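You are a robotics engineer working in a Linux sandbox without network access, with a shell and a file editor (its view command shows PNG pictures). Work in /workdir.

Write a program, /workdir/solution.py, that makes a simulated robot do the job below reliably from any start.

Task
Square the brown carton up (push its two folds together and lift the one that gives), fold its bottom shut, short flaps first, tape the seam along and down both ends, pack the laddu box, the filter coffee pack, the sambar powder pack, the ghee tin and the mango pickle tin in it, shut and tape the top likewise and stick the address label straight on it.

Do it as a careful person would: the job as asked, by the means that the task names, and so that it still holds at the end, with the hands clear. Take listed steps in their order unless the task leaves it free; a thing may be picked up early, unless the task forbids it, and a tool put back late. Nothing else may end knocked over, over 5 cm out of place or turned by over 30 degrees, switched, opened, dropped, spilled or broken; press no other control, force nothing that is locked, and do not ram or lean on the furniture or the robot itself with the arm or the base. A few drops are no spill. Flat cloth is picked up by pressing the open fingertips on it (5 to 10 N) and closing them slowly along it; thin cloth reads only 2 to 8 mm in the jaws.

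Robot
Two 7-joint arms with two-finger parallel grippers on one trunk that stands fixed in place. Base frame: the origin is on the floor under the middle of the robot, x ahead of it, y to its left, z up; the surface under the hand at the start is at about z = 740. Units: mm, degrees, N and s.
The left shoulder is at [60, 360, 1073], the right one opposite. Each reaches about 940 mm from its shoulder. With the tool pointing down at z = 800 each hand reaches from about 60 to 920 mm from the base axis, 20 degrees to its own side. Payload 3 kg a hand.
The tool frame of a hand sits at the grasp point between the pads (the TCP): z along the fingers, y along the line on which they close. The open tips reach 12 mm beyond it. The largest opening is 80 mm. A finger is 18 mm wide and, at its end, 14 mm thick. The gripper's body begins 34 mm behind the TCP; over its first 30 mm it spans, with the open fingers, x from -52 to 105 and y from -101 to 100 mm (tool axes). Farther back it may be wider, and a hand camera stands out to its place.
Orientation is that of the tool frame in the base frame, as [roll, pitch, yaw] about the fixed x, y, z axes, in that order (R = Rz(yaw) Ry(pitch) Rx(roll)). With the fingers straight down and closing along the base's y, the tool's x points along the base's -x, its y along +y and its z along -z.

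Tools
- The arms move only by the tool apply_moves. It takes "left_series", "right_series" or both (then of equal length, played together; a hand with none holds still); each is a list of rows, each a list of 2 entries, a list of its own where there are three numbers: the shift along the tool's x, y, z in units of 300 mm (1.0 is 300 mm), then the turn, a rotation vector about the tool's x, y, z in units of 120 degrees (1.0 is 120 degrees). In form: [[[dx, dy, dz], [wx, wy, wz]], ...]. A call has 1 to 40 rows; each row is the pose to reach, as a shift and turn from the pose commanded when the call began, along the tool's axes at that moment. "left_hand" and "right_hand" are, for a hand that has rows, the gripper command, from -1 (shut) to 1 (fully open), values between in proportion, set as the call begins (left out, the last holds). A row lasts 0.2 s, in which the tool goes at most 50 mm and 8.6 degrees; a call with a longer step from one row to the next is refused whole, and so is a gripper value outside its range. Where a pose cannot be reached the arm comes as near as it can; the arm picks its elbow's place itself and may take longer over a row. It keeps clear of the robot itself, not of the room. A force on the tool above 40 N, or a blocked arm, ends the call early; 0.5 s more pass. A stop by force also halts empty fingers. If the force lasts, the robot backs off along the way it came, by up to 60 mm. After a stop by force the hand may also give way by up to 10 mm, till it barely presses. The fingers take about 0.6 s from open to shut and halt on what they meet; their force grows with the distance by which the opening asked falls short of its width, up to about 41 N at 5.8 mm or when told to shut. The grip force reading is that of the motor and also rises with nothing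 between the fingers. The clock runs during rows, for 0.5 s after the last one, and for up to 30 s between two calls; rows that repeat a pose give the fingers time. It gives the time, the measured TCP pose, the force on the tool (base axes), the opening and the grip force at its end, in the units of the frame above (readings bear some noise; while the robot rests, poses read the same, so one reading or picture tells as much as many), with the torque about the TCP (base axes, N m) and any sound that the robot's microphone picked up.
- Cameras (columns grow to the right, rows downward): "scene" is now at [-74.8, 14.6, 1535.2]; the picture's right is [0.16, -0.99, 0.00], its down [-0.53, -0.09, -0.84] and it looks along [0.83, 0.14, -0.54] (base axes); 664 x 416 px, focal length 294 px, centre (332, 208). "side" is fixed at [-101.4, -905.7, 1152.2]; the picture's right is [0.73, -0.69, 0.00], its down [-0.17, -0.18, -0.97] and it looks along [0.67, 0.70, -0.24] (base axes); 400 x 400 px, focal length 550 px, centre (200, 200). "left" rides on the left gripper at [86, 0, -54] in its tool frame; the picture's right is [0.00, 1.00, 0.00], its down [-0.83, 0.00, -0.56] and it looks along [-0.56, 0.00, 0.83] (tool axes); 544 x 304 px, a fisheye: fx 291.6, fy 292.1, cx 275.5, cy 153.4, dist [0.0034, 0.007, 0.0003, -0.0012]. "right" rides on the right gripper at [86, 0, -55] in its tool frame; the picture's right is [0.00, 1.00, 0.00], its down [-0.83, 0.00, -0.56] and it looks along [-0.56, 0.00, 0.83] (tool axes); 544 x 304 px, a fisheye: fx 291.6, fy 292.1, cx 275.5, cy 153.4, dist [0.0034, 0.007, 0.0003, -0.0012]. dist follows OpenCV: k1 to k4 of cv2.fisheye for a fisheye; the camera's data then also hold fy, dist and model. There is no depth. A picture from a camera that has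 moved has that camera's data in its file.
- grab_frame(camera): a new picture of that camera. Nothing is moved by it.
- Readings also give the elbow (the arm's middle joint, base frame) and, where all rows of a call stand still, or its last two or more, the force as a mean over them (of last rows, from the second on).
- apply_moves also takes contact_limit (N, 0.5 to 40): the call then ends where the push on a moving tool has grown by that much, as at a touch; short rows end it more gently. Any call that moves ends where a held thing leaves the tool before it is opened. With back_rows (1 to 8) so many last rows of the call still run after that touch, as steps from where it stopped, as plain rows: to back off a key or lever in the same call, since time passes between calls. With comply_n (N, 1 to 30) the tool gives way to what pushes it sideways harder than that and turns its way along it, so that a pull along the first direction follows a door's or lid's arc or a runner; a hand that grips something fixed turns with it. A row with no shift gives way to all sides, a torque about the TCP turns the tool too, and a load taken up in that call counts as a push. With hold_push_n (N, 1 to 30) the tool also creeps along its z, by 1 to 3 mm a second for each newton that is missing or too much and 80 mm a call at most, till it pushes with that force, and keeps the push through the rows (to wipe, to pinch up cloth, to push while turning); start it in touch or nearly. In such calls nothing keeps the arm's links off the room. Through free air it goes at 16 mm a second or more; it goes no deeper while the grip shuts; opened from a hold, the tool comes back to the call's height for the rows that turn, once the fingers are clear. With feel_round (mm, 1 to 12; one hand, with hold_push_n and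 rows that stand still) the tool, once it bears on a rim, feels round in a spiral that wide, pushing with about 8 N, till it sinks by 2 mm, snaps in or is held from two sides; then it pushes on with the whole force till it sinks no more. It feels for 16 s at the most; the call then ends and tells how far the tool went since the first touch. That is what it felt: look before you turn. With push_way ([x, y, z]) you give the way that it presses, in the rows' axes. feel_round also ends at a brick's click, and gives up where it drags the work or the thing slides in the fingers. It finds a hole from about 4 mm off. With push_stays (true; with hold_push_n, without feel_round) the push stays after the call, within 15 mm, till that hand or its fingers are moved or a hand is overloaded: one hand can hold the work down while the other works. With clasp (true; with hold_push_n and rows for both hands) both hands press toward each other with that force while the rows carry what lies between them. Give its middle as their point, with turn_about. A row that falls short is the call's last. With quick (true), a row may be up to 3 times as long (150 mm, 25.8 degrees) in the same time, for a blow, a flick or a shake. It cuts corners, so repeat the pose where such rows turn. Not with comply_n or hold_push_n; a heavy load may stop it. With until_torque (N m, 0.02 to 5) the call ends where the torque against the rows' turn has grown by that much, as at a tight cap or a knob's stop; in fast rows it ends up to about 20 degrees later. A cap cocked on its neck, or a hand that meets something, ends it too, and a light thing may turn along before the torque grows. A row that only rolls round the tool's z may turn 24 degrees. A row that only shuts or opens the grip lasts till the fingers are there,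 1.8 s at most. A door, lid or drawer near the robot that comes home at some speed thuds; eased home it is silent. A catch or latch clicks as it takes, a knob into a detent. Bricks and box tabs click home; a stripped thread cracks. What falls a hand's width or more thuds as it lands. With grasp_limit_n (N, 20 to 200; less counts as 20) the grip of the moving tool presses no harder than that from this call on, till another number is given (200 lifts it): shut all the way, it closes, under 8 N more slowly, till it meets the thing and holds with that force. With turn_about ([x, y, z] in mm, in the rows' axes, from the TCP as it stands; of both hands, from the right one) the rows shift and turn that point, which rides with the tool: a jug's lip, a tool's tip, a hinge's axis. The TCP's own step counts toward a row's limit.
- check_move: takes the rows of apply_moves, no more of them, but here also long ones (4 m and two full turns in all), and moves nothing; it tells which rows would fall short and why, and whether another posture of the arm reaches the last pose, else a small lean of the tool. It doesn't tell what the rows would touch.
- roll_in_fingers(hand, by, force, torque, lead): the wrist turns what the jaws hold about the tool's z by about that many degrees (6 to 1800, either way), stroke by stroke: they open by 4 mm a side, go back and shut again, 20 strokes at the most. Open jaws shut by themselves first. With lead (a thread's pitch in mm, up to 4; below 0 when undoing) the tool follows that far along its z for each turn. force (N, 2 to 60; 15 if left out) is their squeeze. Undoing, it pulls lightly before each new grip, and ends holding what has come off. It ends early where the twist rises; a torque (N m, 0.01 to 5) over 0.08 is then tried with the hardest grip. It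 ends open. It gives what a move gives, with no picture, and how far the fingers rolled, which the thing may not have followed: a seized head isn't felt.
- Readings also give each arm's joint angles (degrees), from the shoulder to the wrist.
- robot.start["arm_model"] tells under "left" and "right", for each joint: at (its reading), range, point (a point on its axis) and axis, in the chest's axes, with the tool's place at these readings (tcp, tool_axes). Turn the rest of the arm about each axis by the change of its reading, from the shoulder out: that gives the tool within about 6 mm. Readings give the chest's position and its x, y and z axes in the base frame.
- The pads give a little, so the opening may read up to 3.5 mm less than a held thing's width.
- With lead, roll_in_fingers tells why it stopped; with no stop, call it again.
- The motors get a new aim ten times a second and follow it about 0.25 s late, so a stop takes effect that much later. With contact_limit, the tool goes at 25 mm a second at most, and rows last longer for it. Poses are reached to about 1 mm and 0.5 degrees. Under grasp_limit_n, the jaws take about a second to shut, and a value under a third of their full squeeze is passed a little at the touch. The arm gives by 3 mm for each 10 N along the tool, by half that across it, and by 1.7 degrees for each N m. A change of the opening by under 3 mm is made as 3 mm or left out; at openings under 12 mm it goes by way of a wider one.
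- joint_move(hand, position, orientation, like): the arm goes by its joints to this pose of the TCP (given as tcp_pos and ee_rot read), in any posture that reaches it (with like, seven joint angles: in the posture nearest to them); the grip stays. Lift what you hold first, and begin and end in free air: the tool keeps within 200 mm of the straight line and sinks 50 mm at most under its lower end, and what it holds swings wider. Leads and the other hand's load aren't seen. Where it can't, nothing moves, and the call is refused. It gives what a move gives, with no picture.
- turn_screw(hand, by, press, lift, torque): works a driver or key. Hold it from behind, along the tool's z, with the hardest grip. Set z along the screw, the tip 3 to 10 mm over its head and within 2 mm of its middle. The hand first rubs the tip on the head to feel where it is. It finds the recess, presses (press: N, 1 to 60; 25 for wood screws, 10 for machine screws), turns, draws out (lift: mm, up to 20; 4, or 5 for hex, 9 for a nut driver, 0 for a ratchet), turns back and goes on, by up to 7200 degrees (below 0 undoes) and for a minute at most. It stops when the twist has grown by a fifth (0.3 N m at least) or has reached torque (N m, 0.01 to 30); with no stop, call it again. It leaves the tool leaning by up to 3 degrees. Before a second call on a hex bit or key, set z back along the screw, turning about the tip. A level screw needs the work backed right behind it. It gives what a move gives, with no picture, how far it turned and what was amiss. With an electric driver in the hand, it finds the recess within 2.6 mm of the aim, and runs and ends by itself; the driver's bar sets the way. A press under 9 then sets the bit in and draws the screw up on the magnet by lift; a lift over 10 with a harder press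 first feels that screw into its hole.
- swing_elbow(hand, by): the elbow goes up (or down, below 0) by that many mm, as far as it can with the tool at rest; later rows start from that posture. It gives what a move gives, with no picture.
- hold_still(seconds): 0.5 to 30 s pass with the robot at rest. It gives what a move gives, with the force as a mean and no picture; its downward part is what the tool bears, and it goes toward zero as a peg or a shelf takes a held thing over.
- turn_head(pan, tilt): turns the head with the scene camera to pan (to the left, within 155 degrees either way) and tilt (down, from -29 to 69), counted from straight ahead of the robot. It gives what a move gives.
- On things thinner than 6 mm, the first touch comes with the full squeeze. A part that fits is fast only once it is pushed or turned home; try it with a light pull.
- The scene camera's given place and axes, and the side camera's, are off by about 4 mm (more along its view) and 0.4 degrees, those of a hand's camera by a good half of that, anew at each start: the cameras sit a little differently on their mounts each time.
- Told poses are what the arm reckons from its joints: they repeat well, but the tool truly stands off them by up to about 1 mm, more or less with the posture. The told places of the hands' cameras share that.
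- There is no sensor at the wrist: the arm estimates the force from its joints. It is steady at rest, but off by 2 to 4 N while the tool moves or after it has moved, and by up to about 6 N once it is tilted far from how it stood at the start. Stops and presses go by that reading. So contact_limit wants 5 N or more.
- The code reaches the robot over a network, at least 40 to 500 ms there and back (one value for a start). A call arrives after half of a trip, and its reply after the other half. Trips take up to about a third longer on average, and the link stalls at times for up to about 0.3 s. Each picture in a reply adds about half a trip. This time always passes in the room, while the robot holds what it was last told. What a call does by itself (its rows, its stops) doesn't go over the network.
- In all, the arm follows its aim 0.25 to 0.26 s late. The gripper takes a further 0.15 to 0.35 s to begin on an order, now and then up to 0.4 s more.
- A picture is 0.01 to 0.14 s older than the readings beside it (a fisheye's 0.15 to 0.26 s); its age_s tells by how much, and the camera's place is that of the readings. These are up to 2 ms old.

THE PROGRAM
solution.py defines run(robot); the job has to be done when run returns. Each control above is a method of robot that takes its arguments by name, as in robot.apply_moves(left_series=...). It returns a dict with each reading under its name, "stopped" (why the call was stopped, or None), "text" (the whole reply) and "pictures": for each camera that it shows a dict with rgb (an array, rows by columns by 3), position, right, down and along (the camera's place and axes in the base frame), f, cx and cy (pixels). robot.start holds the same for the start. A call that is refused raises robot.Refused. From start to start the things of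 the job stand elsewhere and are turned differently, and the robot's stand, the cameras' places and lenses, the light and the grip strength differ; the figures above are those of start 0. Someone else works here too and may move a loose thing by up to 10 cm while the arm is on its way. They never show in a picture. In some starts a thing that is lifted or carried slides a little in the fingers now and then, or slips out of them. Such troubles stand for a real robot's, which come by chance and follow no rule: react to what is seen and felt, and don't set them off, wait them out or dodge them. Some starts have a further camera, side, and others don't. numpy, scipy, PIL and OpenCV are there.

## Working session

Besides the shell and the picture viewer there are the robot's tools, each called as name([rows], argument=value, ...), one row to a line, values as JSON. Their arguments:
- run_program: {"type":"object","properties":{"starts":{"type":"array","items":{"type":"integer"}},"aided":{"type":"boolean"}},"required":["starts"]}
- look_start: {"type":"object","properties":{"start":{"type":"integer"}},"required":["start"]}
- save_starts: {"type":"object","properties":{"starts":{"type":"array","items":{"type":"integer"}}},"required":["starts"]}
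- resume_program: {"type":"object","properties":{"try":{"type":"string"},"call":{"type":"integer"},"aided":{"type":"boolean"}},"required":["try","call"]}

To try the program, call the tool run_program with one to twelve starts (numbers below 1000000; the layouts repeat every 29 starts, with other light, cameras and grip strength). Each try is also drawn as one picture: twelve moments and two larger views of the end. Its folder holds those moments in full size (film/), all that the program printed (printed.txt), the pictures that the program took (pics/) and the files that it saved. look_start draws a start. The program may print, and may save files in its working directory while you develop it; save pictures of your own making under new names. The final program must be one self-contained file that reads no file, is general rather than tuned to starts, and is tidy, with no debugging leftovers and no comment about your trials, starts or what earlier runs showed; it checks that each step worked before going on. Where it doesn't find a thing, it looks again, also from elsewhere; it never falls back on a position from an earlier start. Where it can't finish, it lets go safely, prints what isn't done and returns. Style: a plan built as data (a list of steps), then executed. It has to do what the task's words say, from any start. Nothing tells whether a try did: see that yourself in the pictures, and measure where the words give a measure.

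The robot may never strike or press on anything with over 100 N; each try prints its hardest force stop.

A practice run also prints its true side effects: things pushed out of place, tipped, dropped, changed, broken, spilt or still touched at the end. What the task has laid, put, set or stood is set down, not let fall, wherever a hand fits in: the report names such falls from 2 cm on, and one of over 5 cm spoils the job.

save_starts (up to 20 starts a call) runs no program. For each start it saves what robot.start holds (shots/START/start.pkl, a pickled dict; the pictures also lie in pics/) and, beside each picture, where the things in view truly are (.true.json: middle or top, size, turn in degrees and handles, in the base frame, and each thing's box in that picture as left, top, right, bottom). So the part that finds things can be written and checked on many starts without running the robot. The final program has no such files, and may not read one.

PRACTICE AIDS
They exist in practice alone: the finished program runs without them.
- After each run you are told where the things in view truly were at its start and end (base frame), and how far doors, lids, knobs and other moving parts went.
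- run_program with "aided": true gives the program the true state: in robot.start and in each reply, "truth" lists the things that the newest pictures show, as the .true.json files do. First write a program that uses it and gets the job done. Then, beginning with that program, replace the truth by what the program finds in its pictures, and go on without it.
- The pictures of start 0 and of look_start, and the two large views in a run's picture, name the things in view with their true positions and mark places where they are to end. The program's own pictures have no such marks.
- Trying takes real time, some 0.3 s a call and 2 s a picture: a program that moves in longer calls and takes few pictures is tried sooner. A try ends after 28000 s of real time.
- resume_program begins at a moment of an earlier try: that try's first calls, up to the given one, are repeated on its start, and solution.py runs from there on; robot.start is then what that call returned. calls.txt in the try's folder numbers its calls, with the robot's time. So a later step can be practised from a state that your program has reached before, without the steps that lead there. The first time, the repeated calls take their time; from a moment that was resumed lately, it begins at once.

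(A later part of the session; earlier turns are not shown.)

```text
truly, at the end (base frame, mm): brown carton middle [758.0, 67.0, 792.0], turned -94.0 degrees; laddu box middle [689.0, 24.0, 765.0], turned -2.0 degrees; brown carton inside top [682.0, 72.0, 748.0], turned -94.0 degrees; filter coffee pack middle [693.0, 110.0, 765.0], turned -3.0 degrees; sambar powder pack middle [692.0, 107.0, 798.0], turned -2.0 degrees; ghee tin middle [659.0, 30.0, 802.0], turned -81.0 degrees; mango pickle tin middle [716.0, 27.0, 802.0], turned -73.0 degrees; address label middle [645.0, 69.0, 845.0], turned -3.0 degrees; brown carton back top flap middle [643.0, 71.0, 843.0], turned to 90.2 degrees (shut 90.0, open 0.0); brown carton left top flap middle [687.0, 143.0, 839.0], turned to 89.9 degrees (shut 90.0, open 0.0); brown carton front top flap middle [720.0, 69.0, 843.0], turned to 90.2 degrees (shut 90.0, open 0.0); brown carton right top flap middle [676.0, -3.0, 839.0], turned to 89.9 degrees (shut 90.0, open 0.0); brown carton back wall middle [605.0, 73.0, 792.0], turned to 91.5 degrees (shut 90.0, open 0.0); brown carton left wall middle [688.0, 182.0, 792.0], turned to 88.5 degrees (shut 90.0, open 0.0); brown carton right wall middle [674.0, -42.0, 792.0], turned to 88.5 degrees (shut 90.0, open 0.0); brown carton left bottom flap middle [687.0, 143.0, 745.0], turned to 89.7 degrees (shut 90.0, open 0.0)
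truly, parts that move: brown carton back bottom flap turns from 90 (shut) to 0 (open) degrees: 0 at the start, 0 to 90.3 on the way, 90 at the end; brown carton front bottom flap turns from 90 (shut) to 0 (open) degrees: 0 at the start, 0 to 90.3 on the way, 90 at the end; brown carton back wall turns from 90 (shut) to 0 (open) degrees: 178 at the start, 45 to 178 on the way, 91.5 at the end; brown carton left bottom flap turns from 90 (shut) to 0 (open) degrees: 0 at the start, 0 to 135.4 on the way, 89.7 at the end; brown carton left wall turns from 90 (shut) to 0 (open) degrees: 2 at the start, 2 to 135 on the way, 88.5 at the end; brown carton back top flap turns from 90 (shut) to 0 (open) degrees: 0 at the start, -100.2 to 90.3 on the way, 90.2 at the end; brown carton left top flap turns from 90 (shut) to 0 (open) degrees: 0 at the start, -103.8 to 101.4 on the way, 89.9 at the end; brown carton front top flap turns from 90 (shut) to 0 (open) degrees: 0 at the start, -100.4 to 90.3 on the way, 90.2 at the end
Trouble in 'clear the work area': the mango pickle tin is not square in the jaws
Trouble in 'tape the bottom': the arm stopped: stopped in row 31 (right hand): the held thing left the tool; the commanded pose is now the measured one
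The carton is packed, taped and labelled.

start 2122: the program ran to its end; ended at 1127 s after 429 calls; force stops 0; side effects: none; picture: runs/174_start2122/film.png
truly, at the start (base frame, mm): brown carton middle [678.0, -94.0, 742.0], turned -96.0 degrees; laddu box middle [629.0, 221.0, 757.0], turned -1.0 degrees; brown carton inside top [634.0, -90.0, 818.0], turned -96.0 degrees; filter coffee pack middle [651.0, 107.0, 758.0], turned 5.0 degrees; sambar powder pack middle [868.0, 180.0, 755.0], turned 28.0 degrees; ghee tin middle [756.0, 130.0, 760.0], turned -103.0 degrees; mango pickle tin middle [889.0, 64.0, 760.0], turned -63.0 degrees; address label middle [914.0, -191.0, 815.0], turned -107.0 degrees; brown carton back bottom flap middle [574.0, -234.0, 751.0], turned to 0.0 degrees (shut 90.0, open 0.0); brown carton right bottom flap middle [575.0, -270.0, 744.0], turned to -0.0 degrees (shut 90.0, open 0.0); brown carton back wall middle [663.0, -243.0, 751.0], turned to 178.0 degrees (shut 90.0, open 0.0); brown carton right wall middle [659.0, -278.0, 744.0], turned to 2.0 degrees (shut 90.0, open 0.0); brown carton front bottom flap middle [590.0, -85.0, 742.0], turned to 0.0 degrees (shut 90.0, open 0.0); brown carton back top flap middle [751.0, -252.0, 751.0], turned to 0.0 degrees (shut 90.0, open 0.0); brown carton left bottom flap middle [597.0, -51.0, 748.0], turned to 0.0 degrees (shut 90.0, open 0.0); brown carton right top flap middle [744.0, -287.0, 744.0], turned to -0.0 degrees (shut 90.0, open 0.0)
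truly, at the end (base frame, mm): brown carton middle [758.0, 83.0, 792.0], turned -93.0 degrees; laddu box middle [686.0, 39.0, 765.0], turned -1.0 degrees; brown carton inside top [681.0, 87.0, 748.0], turned -93.0 degrees; filter coffee pack middle [689.0, 126.0, 765.0], turned -2.0 degrees; sambar powder pack middle [689.0, 122.0, 798.0], turned -2.0 degrees; ghee tin middle [655.0, 47.0, 802.0], turned -91.0 degrees; mango pickle tin middle [712.0, 43.0, 802.0], turned -49.0 degrees; address label middle [648.0, 87.0, 845.0], turned -2.0 degrees; brown carton back top flap middle [643.0, 87.0, 843.0], turned to 90.2 degrees (shut 90.0, open 0.0); brown carton left top flap middle [685.0, 159.0, 839.0], turned to 89.9 degrees (shut 90.0, open 0.0); brown carton front top flap middle [720.0, 85.0, 843.0], turned to 90.2 degrees (shut 90.0, open 0.0); brown carton right top flap middle [677.0, 12.0, 839.0], turned to 89.9 degrees (shut 90.0, open 0.0); brown carton back wall middle [604.0, 89.0, 792.0], turned to 90.7 degrees (shut 90.0, open 0.0); brown carton left wall middle [686.0, 198.0, 792.0], turned to 89.3 degrees (shut 90.0, open 0.0); brown carton right wall middle [676.0, -26.0, 792.0], turned to 89.3 degrees (shut 90.0, open 0.0); brown carton back bottom flap middle [643.0, 87.0, 742.0], turned to 90.0 degrees (shut 90.0, open 0.0)
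truly, parts that move: brown carton back bottom flap turns from 90 (shut) to 0 (open) degrees: 0 at the start, 0 to 90.3 on the way, 90 at the end; brown carton right bottom flap turns from 90 (shut) to 0 (open) degrees: -0 at the start, -0.1 to 138.4 on the way, 89.7 at the end; brown carton back wall turns from 90 (shut) to 0 (open) degrees: 178 at the start, 45 to 178 on the way, 90.7 at the end; brown carton right wall turns from 90 (shut) to 0 (open) degrees: 2 at the start, 2 to 135 on the way, 89.3 at the end; brown carton front bottom flap turns from 90 (shut) to 0 (open) degrees: 0 at the start, 0 to 90.3 on the way, 90 at the end; brown carton back top flap turns from 90 (shut) to 0 (open) degrees: 0 at the start, -100.6 to 90.3 on the way, 90.2 at the end; brown carton left bottom flap turns from 90 (shut) to 0 (open) degrees: 0 at the start, 0 to 138.4 on the way, 89.7 at the end; brown carton right top flap turns from 90 (shut) to 0 (open) degrees: -0 at the start, -104.4 to 101.6 on the way, 89.9 at the end
The carton is packed, taped and labelled.

start 2123: the program ran to its end; ended at 883 s after 406 calls; force stops 0; side effects: none; picture: runs/174_start2123/film.png
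truly, at the start (base frame, mm): brown carton middle [699.0, -58.0, 742.0], turned -105.0 degrees; laddu box middle [612.0, 271.0, 757.0], turned 4.0 degrees; brown carton inside top [656.0, -46.0, 818.0], turned -105.0 degrees; filter coffee pack middle [630.0, 131.0, 758.0], turned 6.0 degrees; sambar powder pack middle [757.0, 293.0, 755.0], turned -29.0 degrees; ghee tin middle [782.0, 161.0, 760.0], turned -59.0 degrees; mango pickle tin middle [879.0, 143.0, 760.0], turned -126.0 degrees; address label middle [959.0, -299.0, 815.0], turned -104.0 degrees; brown carton back bottom flap middle [574.0, -179.0, 751.0], turned to 0.0 degrees (shut 90.0, open 0.0); brown carton right bottom flap middle [568.0, -214.0, 744.0], turned to -0.0 degrees (shut 90.0, open 0.0); brown carton back wall middle [659.0, -203.0, 751.0], turned to 178.0 degrees (shut 90.0, open 0.0); brown carton right wall middle [650.0, -237.0, 744.0], turned to 2.0 degrees (shut 90.0, open 0.0); brown carton back top flap middle [745.0, -226.0, 751.0], turned to 0.0 degrees (shut 90.0, open 0.0); brown carton right top flap middle [732.0, -259.0, 744.0], turned to -0.0 degrees (shut 90.0, open 0.0); brown carton left bottom flap middle [627.0, -2.0, 748.0], turned to 0.0 degrees (shut 90.0, open 0.0); brown carton front bottom flap middle [613.0, -34.0, 742.0], turned to 0.0 degrees (shut 90.0, open 0.0)
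truly, at the end (base frame, mm): brown carton middle [763.0, -37.0, 792.0], turned -97.0 degrees; laddu box middle [690.0, -72.0, 765.0], turned -5.0 degrees; brown carton inside top [687.0, -28.0, 748.0], turned -97.0 degrees; filter coffee pack middle [696.0, 12.0, 765.0], turned -6.0 degrees; sambar powder pack middle [697.0, 11.0, 798.0], turned -5.0 degrees; ghee tin middle [660.0, -64.0, 802.0], turned -54.0 degrees; mango pickle tin middle [715.0, -69.0, 802.0], turned -122.0 degrees; address label middle [657.0, -28.0, 845.0], turned -7.0 degrees; brown carton left top flap middle [696.0, 43.0, 839.0], turned to 89.7 degrees (shut 90.0, open 0.0); brown carton back top flap middle [648.0, -28.0, 843.0], turned to 90.0 degrees (shut 90.0, open 0.0); brown carton front top flap middle [725.0, -32.0, 843.0], turned to 90.0 degrees (shut 90.0, open 0.0); brown carton left wall middle [699.0, 81.0, 792.0], turned to 88.3 degrees (shut 90.0, open 0.0); brown carton back wall middle [610.0, -24.0, 792.0], turned to 91.7 degrees (shut 90.0, open 0.0); brown carton right top flap middle [677.0, -103.0, 839.0], turned to 89.7 degrees (shut 90.0, open 0.0); brown carton right wall middle [674.0, -141.0, 792.0], turned to 88.3 degrees (shut 90.0, open 0.0); brown carton left bottom flap middle [696.0, 43.0, 745.0], turned to 89.7 degrees (shut 90.0, open 0.0)
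truly, parts that move: brown carton back bottom flap turns from 90 (shut) to 0 (open) degrees: 0 at the start, 0 to 90.3 on the way, 90 at the end; brown carton right bottom flap turns from 90 (shut) to 0 (open) degrees: -0 at the start, -0.1 to 136.4 on the way, 89.7 at the end; brown carton back wall turns from 90 (shut) to 0 (open) degrees: 178 at the start, 45 to 178 on the way, 91.7 at the end; brown carton right wall turns from 90 (shut) to 0 (open) degrees: 2 at the start, 2 to 135 on the way, 88.3 at the end; brown carton back top flap turns from 90 (shut) to 0 (open) degrees: 0 at the start, -100.9 to 90.1 on the way, 90 at the end; brown carton right top flap turns from 90 (shut) to 0 (open) degrees: -0 at the start, -104.2 to 101.6 on the way, 89.7 at the end; brown carton left bottom flap turns from 90 (shut) to 0 (open) degrees: 0 at the start, 0 to 137.3 on the way, 89.7 at the end; brown carton front bottom flap turns from 90 (shut) to 0 (open) degrees: 0 at the start, 0 to 90.3 on the way, 90 at the end
The carton is packed, taped and labelled.

start 2124: the program ran to its end; ended at 837 s after 385 calls; force stops 0; side effects: none; picture: runs/174_start2124/film.png
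truly, at the start (base frame, mm): brown carton middle [690.0, -77.0, 742.0], turned -105.0 degrees; laddu box middle [640.0, 273.0, 757.0], turned 21.0 degrees; brown carton inside top [647.0, -66.0, 818.0], turned -105.0 degrees; filter coffee pack middle [645.0, 107.0, 758.0], turned 4.0 degrees; sambar powder pack middle [819.0, 269.0, 755.0], turned -13.0 degrees; ghee tin middle [747.0, 169.0, 760.0], turned -93.0 degrees; mango pickle tin middle [841.0, 146.0, 760.0], turned -59.0 degrees; address label middle [897.0, -246.0, 815.0], turned -94.0 degrees; brown carton back wall middle [651.0, -222.0, 751.0], turned to 178.0 degrees (shut 90.0, open 0.0); brown carton back bottom flap middle [565.0, -199.0, 751.0], turned to 0.0 degrees (shut 90.0, open 0.0); brown carton back top flap middle [737.0, -245.0, 751.0], turned to 0.0 degrees (shut 90.0, open 0.0); brown carton front bottom flap middle [605.0, -54.0, 742.0], turned to 0.0 degrees (shut 90.0, open 0.0); red tape gun middle [832.0, -422.0, 769.0], turned 4.0 degrees; brown carton front top flap middle [776.0, -101.0, 742.0], turned to 0.0 degrees (shut 90.0, open 0.0); brown carton left wall middle [700.0, -43.0, 748.0], turned to 2.0 degrees (shut 90.0, open 0.0); brown carton left bottom flap middle [618.0, -21.0, 748.0], turned to 0.0 degrees (shut 90.0, open 0.0)
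truly, at the end (base frame, mm): brown carton middle [764.0, -46.0, 792.0], turned -98.0 degrees; laddu box middle [692.0, -81.0, 765.0], turned -6.0 degrees; brown carton inside top [688.0, -35.0, 748.0], turned -98.0 degrees; filter coffee pack middle [704.0, 3.0, 765.0], turned -7.0 degrees; sambar powder pack middle [702.0, 2.0, 798.0], turned -6.0 degrees; ghee tin middle [661.0, -75.0, 802.0], turned -89.0 degrees; mango pickle tin middle [718.0, -80.0, 802.0], turned -56.0 degrees; address label middle [660.0, -39.0, 845.0], turned -7.0 degrees; brown carton left top flap middle [699.0, 34.0, 839.0], turned to 89.7 degrees (shut 90.0, open 0.0); brown carton back top flap middle [649.0, -36.0, 843.0], turned to 90.0 degrees (shut 90.0, open 0.0); brown carton front top flap middle [726.0, -40.0, 843.0], turned to 90.0 degrees (shut 90.0, open 0.0); brown carton left wall middle [703.0, 72.0, 792.0], turned to 87.5 degrees (shut 90.0, open 0.0); brown carton back wall middle [611.0, -31.0, 792.0], turned to 92.5 degrees (shut 90.0, open 0.0); brown carton right top flap middle [676.0, -111.0, 839.0], turned to 89.7 degrees (shut 90.0, open 0.0); brown carton right wall middle [672.0, -149.0, 792.0], turned to 87.5 degrees (shut 90.0, open 0.0); brown carton left bottom flap middle [699.0, 34.0, 745.0], turned to 89.7 degrees (shut 90.0, open 0.0)
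truly, parts that move: brown carton back wall turns from 90 (shut) to 0 (open) degrees: 178 at the start, 45 to 178 on the way, 92.5 at the end; brown carton back bottom flap turns from 90 (shut) to 0 (open) degrees: 0 at the start, 0 to 90.3 on the way, 90 at the end; brown carton back top flap turns from 90 (shut) to 0 (open) degrees: 0 at the start, -99.9 to 90 on the way, 90 at the end; brown carton front bottom flap turns from 90 (shut) to 0 (open) degrees: 0 at the start, 0 to 90.3 on the way, 90 at the end; brown carton front top flap turns from 90 (shut) to 0 (open) degrees: 0 at the start, -100.9 to 90 on the way, 90 at the end; brown carton left wall turns from 90 (shut) to 0 (open) degrees: 2 at the start, 2 to 135 on the way, 87.5 at the end; brown carton left bottom flap turns from 90 (shut) to 0 (open) degrees: 0 at the start, 0 to 128.4 on the way, 89.7 at the end; brown carton left top flap turns from 90 (shut) to 0 (open) degrees: 0 at the start, -102.9 to 101.5 on the way, 89.7 at the end
The carton is packed, taped and labelled.

start 2125: the program ran to its end; ended at 833 s after 382 calls; force stops 0; side effects: none; picture: runs/174_start2125/film.png
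truly, at the start (base frame, mm): laddu box middle [622.0, 257.0, 757.0], turned 33.0 degrees; brown carton inside top [664.0, -85.0, 818.0], turned -108.0 degrees; filter coffee pack middle [617.0, 112.0, 758.0], turned 15.0 degrees; sambar powder pack middle [824.0, 225.0, 755.0], turned 23.0 degrees; ghee tin middle [766.0, 112.0, 760.0], turned -89.0 degrees; mango pickle tin middle [852.0, 111.0, 760.0], turned -107.0 degrees; address label middle [944.0, -317.0, 815.0], turned -70.0 degrees; brown carton back bottom flap middle [576.0, -214.0, 751.0], turned to 0.0 degrees (shut 90.0, open 0.0); brown carton right bottom flap middle [569.0, -249.0, 744.0], turned to -0.0 degrees (shut 90.0, open 0.0); brown carton back wall middle [660.0, -241.0, 751.0], turned to 178.0 degrees (shut 90.0, open 0.0); brown carton right wall middle [649.0, -275.0, 744.0], turned to 2.0 degrees (shut 90.0, open 0.0); brown carton front bottom flap middle [622.0, -71.0, 742.0], turned to 0.0 degrees (shut 90.0, open 0.0); brown carton back top flap middle [745.0, -269.0, 751.0], turned to 0.0 degrees (shut 90.0, open 0.0); brown carton right top flap middle [730.0, -301.0, 744.0], turned to -0.0 degrees (shut 90.0, open 0.0); brown carton left bottom flap middle [637.0, -39.0, 748.0], turned to 0.0 degrees (shut 90.0, open 0.0); brown carton left wall middle [717.0, -65.0, 748.0], turned to 2.0 degrees (shut 90.0, open 0.0)
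truly, at the end (base frame, mm): brown carton middle [758.0, -141.0, 792.0], turned -94.0 degrees; laddu box middle [685.0, -180.0, 765.0], turned -3.0 degrees; brown carton inside top [682.0, -136.0, 748.0], turned -94.0 degrees; filter coffee pack middle [690.0, -93.0, 765.0], turned -4.0 degrees; sambar powder pack middle [692.0, -96.0, 798.0], turned -3.0 degrees; ghee tin middle [655.0, -174.0, 802.0], turned -78.0 degrees; mango pickle tin middle [712.0, -176.0, 802.0], turned -99.0 degrees; address label middle [648.0, -144.0, 845.0], turned -4.0 degrees; brown carton right top flap middle [675.0, -211.0, 839.0], turned to 89.7 degrees (shut 90.0, open 0.0); brown carton back top flap middle [643.0, -136.0, 843.0], turned to 90.0 degrees (shut 90.0, open 0.0); brown carton right wall middle [673.0, -249.0, 792.0], turned to 88.7 degrees (shut 90.0, open 0.0); brown carton left top flap middle [687.0, -64.0, 839.0], turned to 89.7 degrees (shut 90.0, open 0.0); brown carton front top flap middle [720.0, -138.0, 843.0], turned to 90.0 degrees (shut 90.0, open 0.0); brown carton left wall middle [689.0, -26.0, 792.0], turned to 88.7 degrees (shut 90.0, open 0.0); brown carton back wall middle [605.0, -133.0, 792.0], turned to 91.3 degrees (shut 90.0, open 0.0); brown carton right bottom flap middle [675.0, -211.0, 745.0], turned to 89.7 degrees (shut 90.0, open 0.0)
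truly, parts that move: brown carton back bottom flap turns from 90 (shut) to 0 (open) degrees: 0 at the start, 0 to 90.3 on the way, 90 at the end; brown carton right bottom flap turns from 90 (shut) to 0 (open) degrees: -0 at the start, -0 to 132.9 on the way, 89.7 at the end; brown carton back wall turns from 90 (shut) to 0 (open) degrees: 178 at the start, 45 to 178 on the way, 91.3 at the end; brown carton right wall turns from 90 (shut) to 0 (open) degrees: 2 at the start, 2 to 135 on the way, 88.7 at the end; brown carton front bottom flap turns from 90 (shut) to 0 (open) degrees: 0 at the start, 0 to 90.3 on the way, 90 at the end; brown carton back top flap turns from 90 (shut) to 0 (open) degrees: 0 at the start, -100.8 to 90.1 on the way, 90 at the end; brown carton right top flap turns from 90 (shut) to 0 (open) degrees: -0 at the start, -104.4 to 101.6 on the way, 89.7 at the end; brown carton left bottom flap turns from 90 (shut) to 0 (open) degrees: 0 at the start, 0 to 141.6 on the way, 89.7 at the end
The carton is packed, taped and labelled.

start 2126: the program ran to its end; ended at 918 s after 393 calls; force stops 0; side effects: none; picture: runs/174_start2126/film.png
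truly, at the start (base frame, mm): brown carton middle [744.0, -97.0, 742.0], turned -120.0 degrees; laddu box middle [657.0, 213.0, 757.0], turned -1.0 degrees; brown carton inside top [706.0, -75.0, 818.0], turned -120.0 degrees; filter coffee pack middle [613.0, 106.0, 758.0], turned -2.0 degrees; sambar powder pack middle [813.0, 245.0, 755.0], turned -13.0 degrees; ghee tin middle [715.0, 110.0, 760.0], turned -109.0 degrees; mango pickle tin middle [843.0, 130.0, 760.0], turned -78.0 degrees; address label middle [903.0, -304.0, 815.0], turned -82.0 degrees; brown carton back bottom flap middle [593.0, -182.0, 751.0], turned to 0.0 degrees (shut 90.0, open 0.0); brown carton right bottom flap middle [578.0, -215.0, 744.0], turned to -0.0 degrees (shut 90.0, open 0.0); brown carton back wall middle [670.0, -227.0, 751.0], turned to 178.0 degrees (shut 90.0, open 0.0); brown carton front bottom flap middle [667.0, -53.0, 742.0], turned to 0.0 degrees (shut 90.0, open 0.0); brown carton left bottom flap middle [688.0, -24.0, 748.0], turned to 0.0 degrees (shut 90.0, open 0.0); brown carton back top flap middle [747.0, -271.0, 751.0], turned to 0.0 degrees (shut 90.0, open 0.0); brown carton left wall middle [762.0, -66.0, 748.0], turned to 2.0 degrees (shut 90.0, open 0.0); brown carton front top flap middle [821.0, -141.0, 742.0], turned to 0.0 degrees (shut 90.0, open 0.0)
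truly, at the end (base frame, mm): brown carton middle [760.0, -141.0, 792.0], turned -94.0 degrees; laddu box middle [690.0, -179.0, 765.0], turned -4.0 degrees; brown carton inside top [683.0, -135.0, 748.0], turned -94.0 degrees; filter coffee pack middle [694.0, -95.0, 765.0], turned -3.0 degrees; sambar powder pack middle [695.0, -96.0, 798.0], turned -3.0 degrees; ghee tin middle [660.0, -174.0, 802.0], turned -96.0 degrees; mango pickle tin middle [716.0, -176.0, 802.0], turned -72.0 degrees; address label middle [650.0, -138.0, 845.0], turned -4.0 degrees; brown carton right top flap middle [677.0, -210.0, 839.0], turned to 89.9 degrees (shut 90.0, open 0.0); brown carton back top flap middle [644.0, -135.0, 843.0], turned to 90.2 degrees (shut 90.0, open 0.0); brown carton left top flap middle [689.0, -63.0, 839.0], turned to 89.9 degrees (shut 90.0, open 0.0); brown carton right wall middle [674.0, -248.0, 792.0], turned to 88.7 degrees (shut 90.0, open 0.0); brown carton front top flap middle [722.0, -138.0, 843.0], turned to 90.2 degrees (shut 90.0, open 0.0); brown carton left wall middle [691.0, -25.0, 792.0], turned to 88.7 degrees (shut 90.0, open 0.0); brown carton back wall middle [606.0, -132.0, 792.0], turned to 91.3 degrees (shut 90.0, open 0.0)
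truly, parts that move: brown carton back bottom flap turns from 90 (shut) to 0 (open) degrees: 0 at the start, -0.9 to 90.3 on the way, 90 at the end; brown carton right bottom flap turns from 90 (shut) to 0 (open) degrees: -0 at the start, -0.1 to 128.6 on the way, 89.7 at the end; brown carton back wall turns from 90 (shut) to 0 (open) degrees: 178 at the start, 45 to 178 on the way, 91.3 at the end; brown carton front bottom flap turns from 90 (shut) to 0 (open) degrees: 0 at the start, 0 to 90.3 on the way, 90 at the end; brown carton left bottom flap turns from 90 (shut) to 0 (open) degrees: 0 at the start, 0 to 144.3 on the way, 89.7 at the end; brown carton back top flap turns from 90 (shut) to 0 (open) degrees: 0 at the start, -101.4 to 90.2 on the way, 90.2 at the end; brown carton left wall turns from 90 (shut) to 0 (open) degrees: 2 at the start, 2 to 135 on the way, 88.7 at the end; brown carton front top flap turns from 90 (shut) to 0 (open) degrees: 0 at the start, -101.8 to 90.2 on the way, 90.2 at the end
The carton is packed, taped and labelled.

start 2127: the program ran to its end; ended at 943 s after 424 calls; force stops 0; side effects: none; picture: runs/174_start2127/film.png
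truly, at the start (base frame, mm): brown carton middle [719.0, -102.0, 742.0], turned -111.0 degrees; laddu box middle [612.0, 207.0, 757.0], turned 2.0 degrees; brown carton inside top [677.0, -87.0, 818.0], turned -111.0 degrees; filter coffee pack middle [662.0, 105.0, 758.0], turned -3.0 degrees; sambar powder pack middle [751.0, 248.0, 755.0], turned 13.0 degrees; ghee tin middle [760.0, 122.0, 760.0], turned -94.0 degrees; mango pickle tin middle [834.0, 119.0, 760.0], turned -91.0 degrees; address label middle [914.0, -266.0, 815.0], turned -106.0 degrees; brown carton back bottom flap middle [583.0, -211.0, 751.0], turned to 0.0 degrees (shut 90.0, open 0.0); brown carton right bottom flap middle [574.0, -245.0, 744.0], turned to -0.0 degrees (shut 90.0, open 0.0); brown carton back wall middle [666.0, -243.0, 751.0], turned to 178.0 degrees (shut 90.0, open 0.0); brown carton back top flap middle [749.0, -274.0, 751.0], turned to 0.0 degrees (shut 90.0, open 0.0); brown carton front bottom flap middle [636.0, -71.0, 742.0], turned to 0.0 degrees (shut 90.0, open 0.0); brown carton left bottom flap middle [652.0, -39.0, 748.0], turned to 0.0 degrees (shut 90.0, open 0.0); brown carton left wall middle [731.0, -69.0, 748.0], turned to 2.0 degrees (shut 90.0, open 0.0); brown carton front top flap middle [802.0, -134.0, 742.0], turned to 0.0 degrees (shut 90.0, open 0.0)
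truly, at the end (base frame, mm): brown carton middle [750.0, 14.0, 792.0], turned -94.0 degrees; laddu box middle [675.0, -28.0, 765.0], turned -3.0 degrees; filter coffee pack middle [680.0, 60.0, 765.0], turned -3.0 degrees; sambar powder pack middle [680.0, 57.0, 798.0], turned -4.0 degrees; ghee tin middle [647.0, -19.0, 802.0], turned -84.0 degrees; mango pickle tin middle [705.0, -23.0, 802.0], turned -81.0 degrees; address label middle [639.0, 14.0, 845.0], turned -3.0 degrees; brown carton left top flap middle [679.0, 90.0, 839.0], turned to 89.9 degrees (shut 90.0, open 0.0); brown carton back top flap middle [634.0, 17.0, 843.0], turned to 90.2 degrees (shut 90.0, open 0.0); brown carton front top flap middle [712.0, 16.0, 843.0], turned to 90.2 degrees (shut 90.0, open 0.0); brown carton left wall middle [680.0, 129.0, 792.0], turned to 88.4 degrees (shut 90.0, open 0.0); brown carton right top flap middle [668.0, -57.0, 839.0], turned to 89.9 degrees (shut 90.0, open 0.0); brown carton back wall middle [596.0, 20.0, 792.0], turned to 91.6 degrees (shut 90.0, open 0.0); brown carton left bottom flap middle [679.0, 90.0, 745.0], turned to 89.7 degrees (shut 90.0, open 0.0); brown carton back bottom flap middle [634.0, 17.0, 742.0], turned to 90.0 degrees (shut 90.0, open 0.0); brown carton right wall middle [666.0, -95.0, 792.0], turned to 88.4 degrees (shut 90.0, open 0.0)
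truly, parts that move: brown carton back bottom flap turns from 90 (shut) to 0 (open) degrees: 0 at the start, 0 to 90.3 on the way, 90 at the end; brown carton right bottom flap turns from 90 (shut) to 0 (open) degrees: -0 at the start, -0.1 to 129.6 on the way, 89.7 at the end; brown carton back wall turns from 90 (shut) to 0 (open) degrees: 178 at the start, 45 to 178 on the way, 91.6 at the end; brown carton back top flap turns from 90 (shut) to 0 (open) degrees: 0 at the start, -100.9 to 90.3 on the way, 90.2 at the end; brown carton front bottom flap turns from 90 (shut) to 0 (open) degrees: 0 at the start, 0 to 90.3 on the way, 90 at the end; brown carton left bottom flap turns from 90 (shut) to 0 (open) degrees: 0 at the start, 0 to 143.9 on the way, 89.7 at the end; brown carton left wall turns from 90 (shut) to 0 (open) degrees: 2 at the start, 2 to 135 on the way, 88.4 at the end; brown carton front top flap turns from 90 (shut) to 0 (open) degrees: 0 at the start, -100.5 to 90.3 on the way, 90.2 at the end
Trouble in 'pack the mango pickle tin': the mango pickle tin is not square in the jaws
The carton is packed, taped and labelled.
```

```bash
cd /workdir && python3 tools/ends.py 174; python3 tools/tapes.py 174; ls -la v/a.png v/t1.png v/t2.png; cat tools/ends.py tools/tapes.py
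```

```text
-rw-r--r-- 1 agent agent 3157809 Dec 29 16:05 v/a.png
-rw-r--r-- 1 agent agent 2476491 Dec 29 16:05 v/t1.png
-rw-r--r-- 1 agent agent 2689239 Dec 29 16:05 v/t2.png
import sys,glob,cv2,numpy as np,os
# the last picture that each try took of the label, and the ends of the top tape
rows=[]
for R in sorted(glob.glob(f'/workdir/runs/{int(sys.argv[1]):03d}_start*')):
    im=cv2.imread(R+'/film.png'); a=im[620:980,640:1280]; b=im[690:900,190:560]
    a=cv2.resize(a,(373,210),interpolation=cv2.INTER_AREA); t=np.hstack([b,a])
    cv2.putText(t,R.split('start')[-1],(4,16),0,.6,(0,255,255),2); rows.append(t)
rows+= [np.zeros_like(rows[0])]*(len(rows)%2)
cv2.imwrite('/workdir/v/a.png',np.vstack([np.hstack(rows[i:i+2]) for i in range(0,len(rows),2)]))
import sys,glob,json,cv2,numpy as np
# for each try: the last pair of end-wall views at each rim height, with the seam view before it, and the last picture
rows=[]
for R in sorted(glob.glob(f'/workdir/runs/{int(sys.argv[1]):03d}_start*')):
    fs=[f[:-5] for f in sorted(glob.glob(R+'/pics/*_[lr]*.json'))]; cs=[json.load(open(f+'.json')) for f in fs]
    last={}
    for i in range(2,len(fs)-1):
        a,b=cs[i],cs[i+1]
        if fs[i].endswith('left') and fs[i+1].endswith('right') and abs(a['along'][2]+.5)<.04 and abs(b['along'][2]+.5)<.04 and a['along'][1]<-.7 and b['along'][1]>.7:
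            last[a['position'][2]>940]=i
    t=[]
    for k in (True,False):
        i=last[k]; t+=[cv2.imread(fs[j]+'.png')[:,120:424] for j in (i-1,i,i+1)]
    t.append(cv2.imread(fs[-1]+'.png')[:,120:424])
    t=np.hstack([cv2.resize(x,(200,200),interpolation=cv2.INTER_AREA) for x in t]); t=np.clip(t*(105/t.mean()),0,255).astype(np.uint8)
    cv2.putText(t,R.split('start')[-1],(4,16),0,.6,(0,255,255),2); rows.append(t)
cv2.imwrite('/workdir/v/t1.png',np.vstack(rows[:6])); cv2.imwrite('/workdir/v/t2.png',np.vstack(rows[6:]))
```

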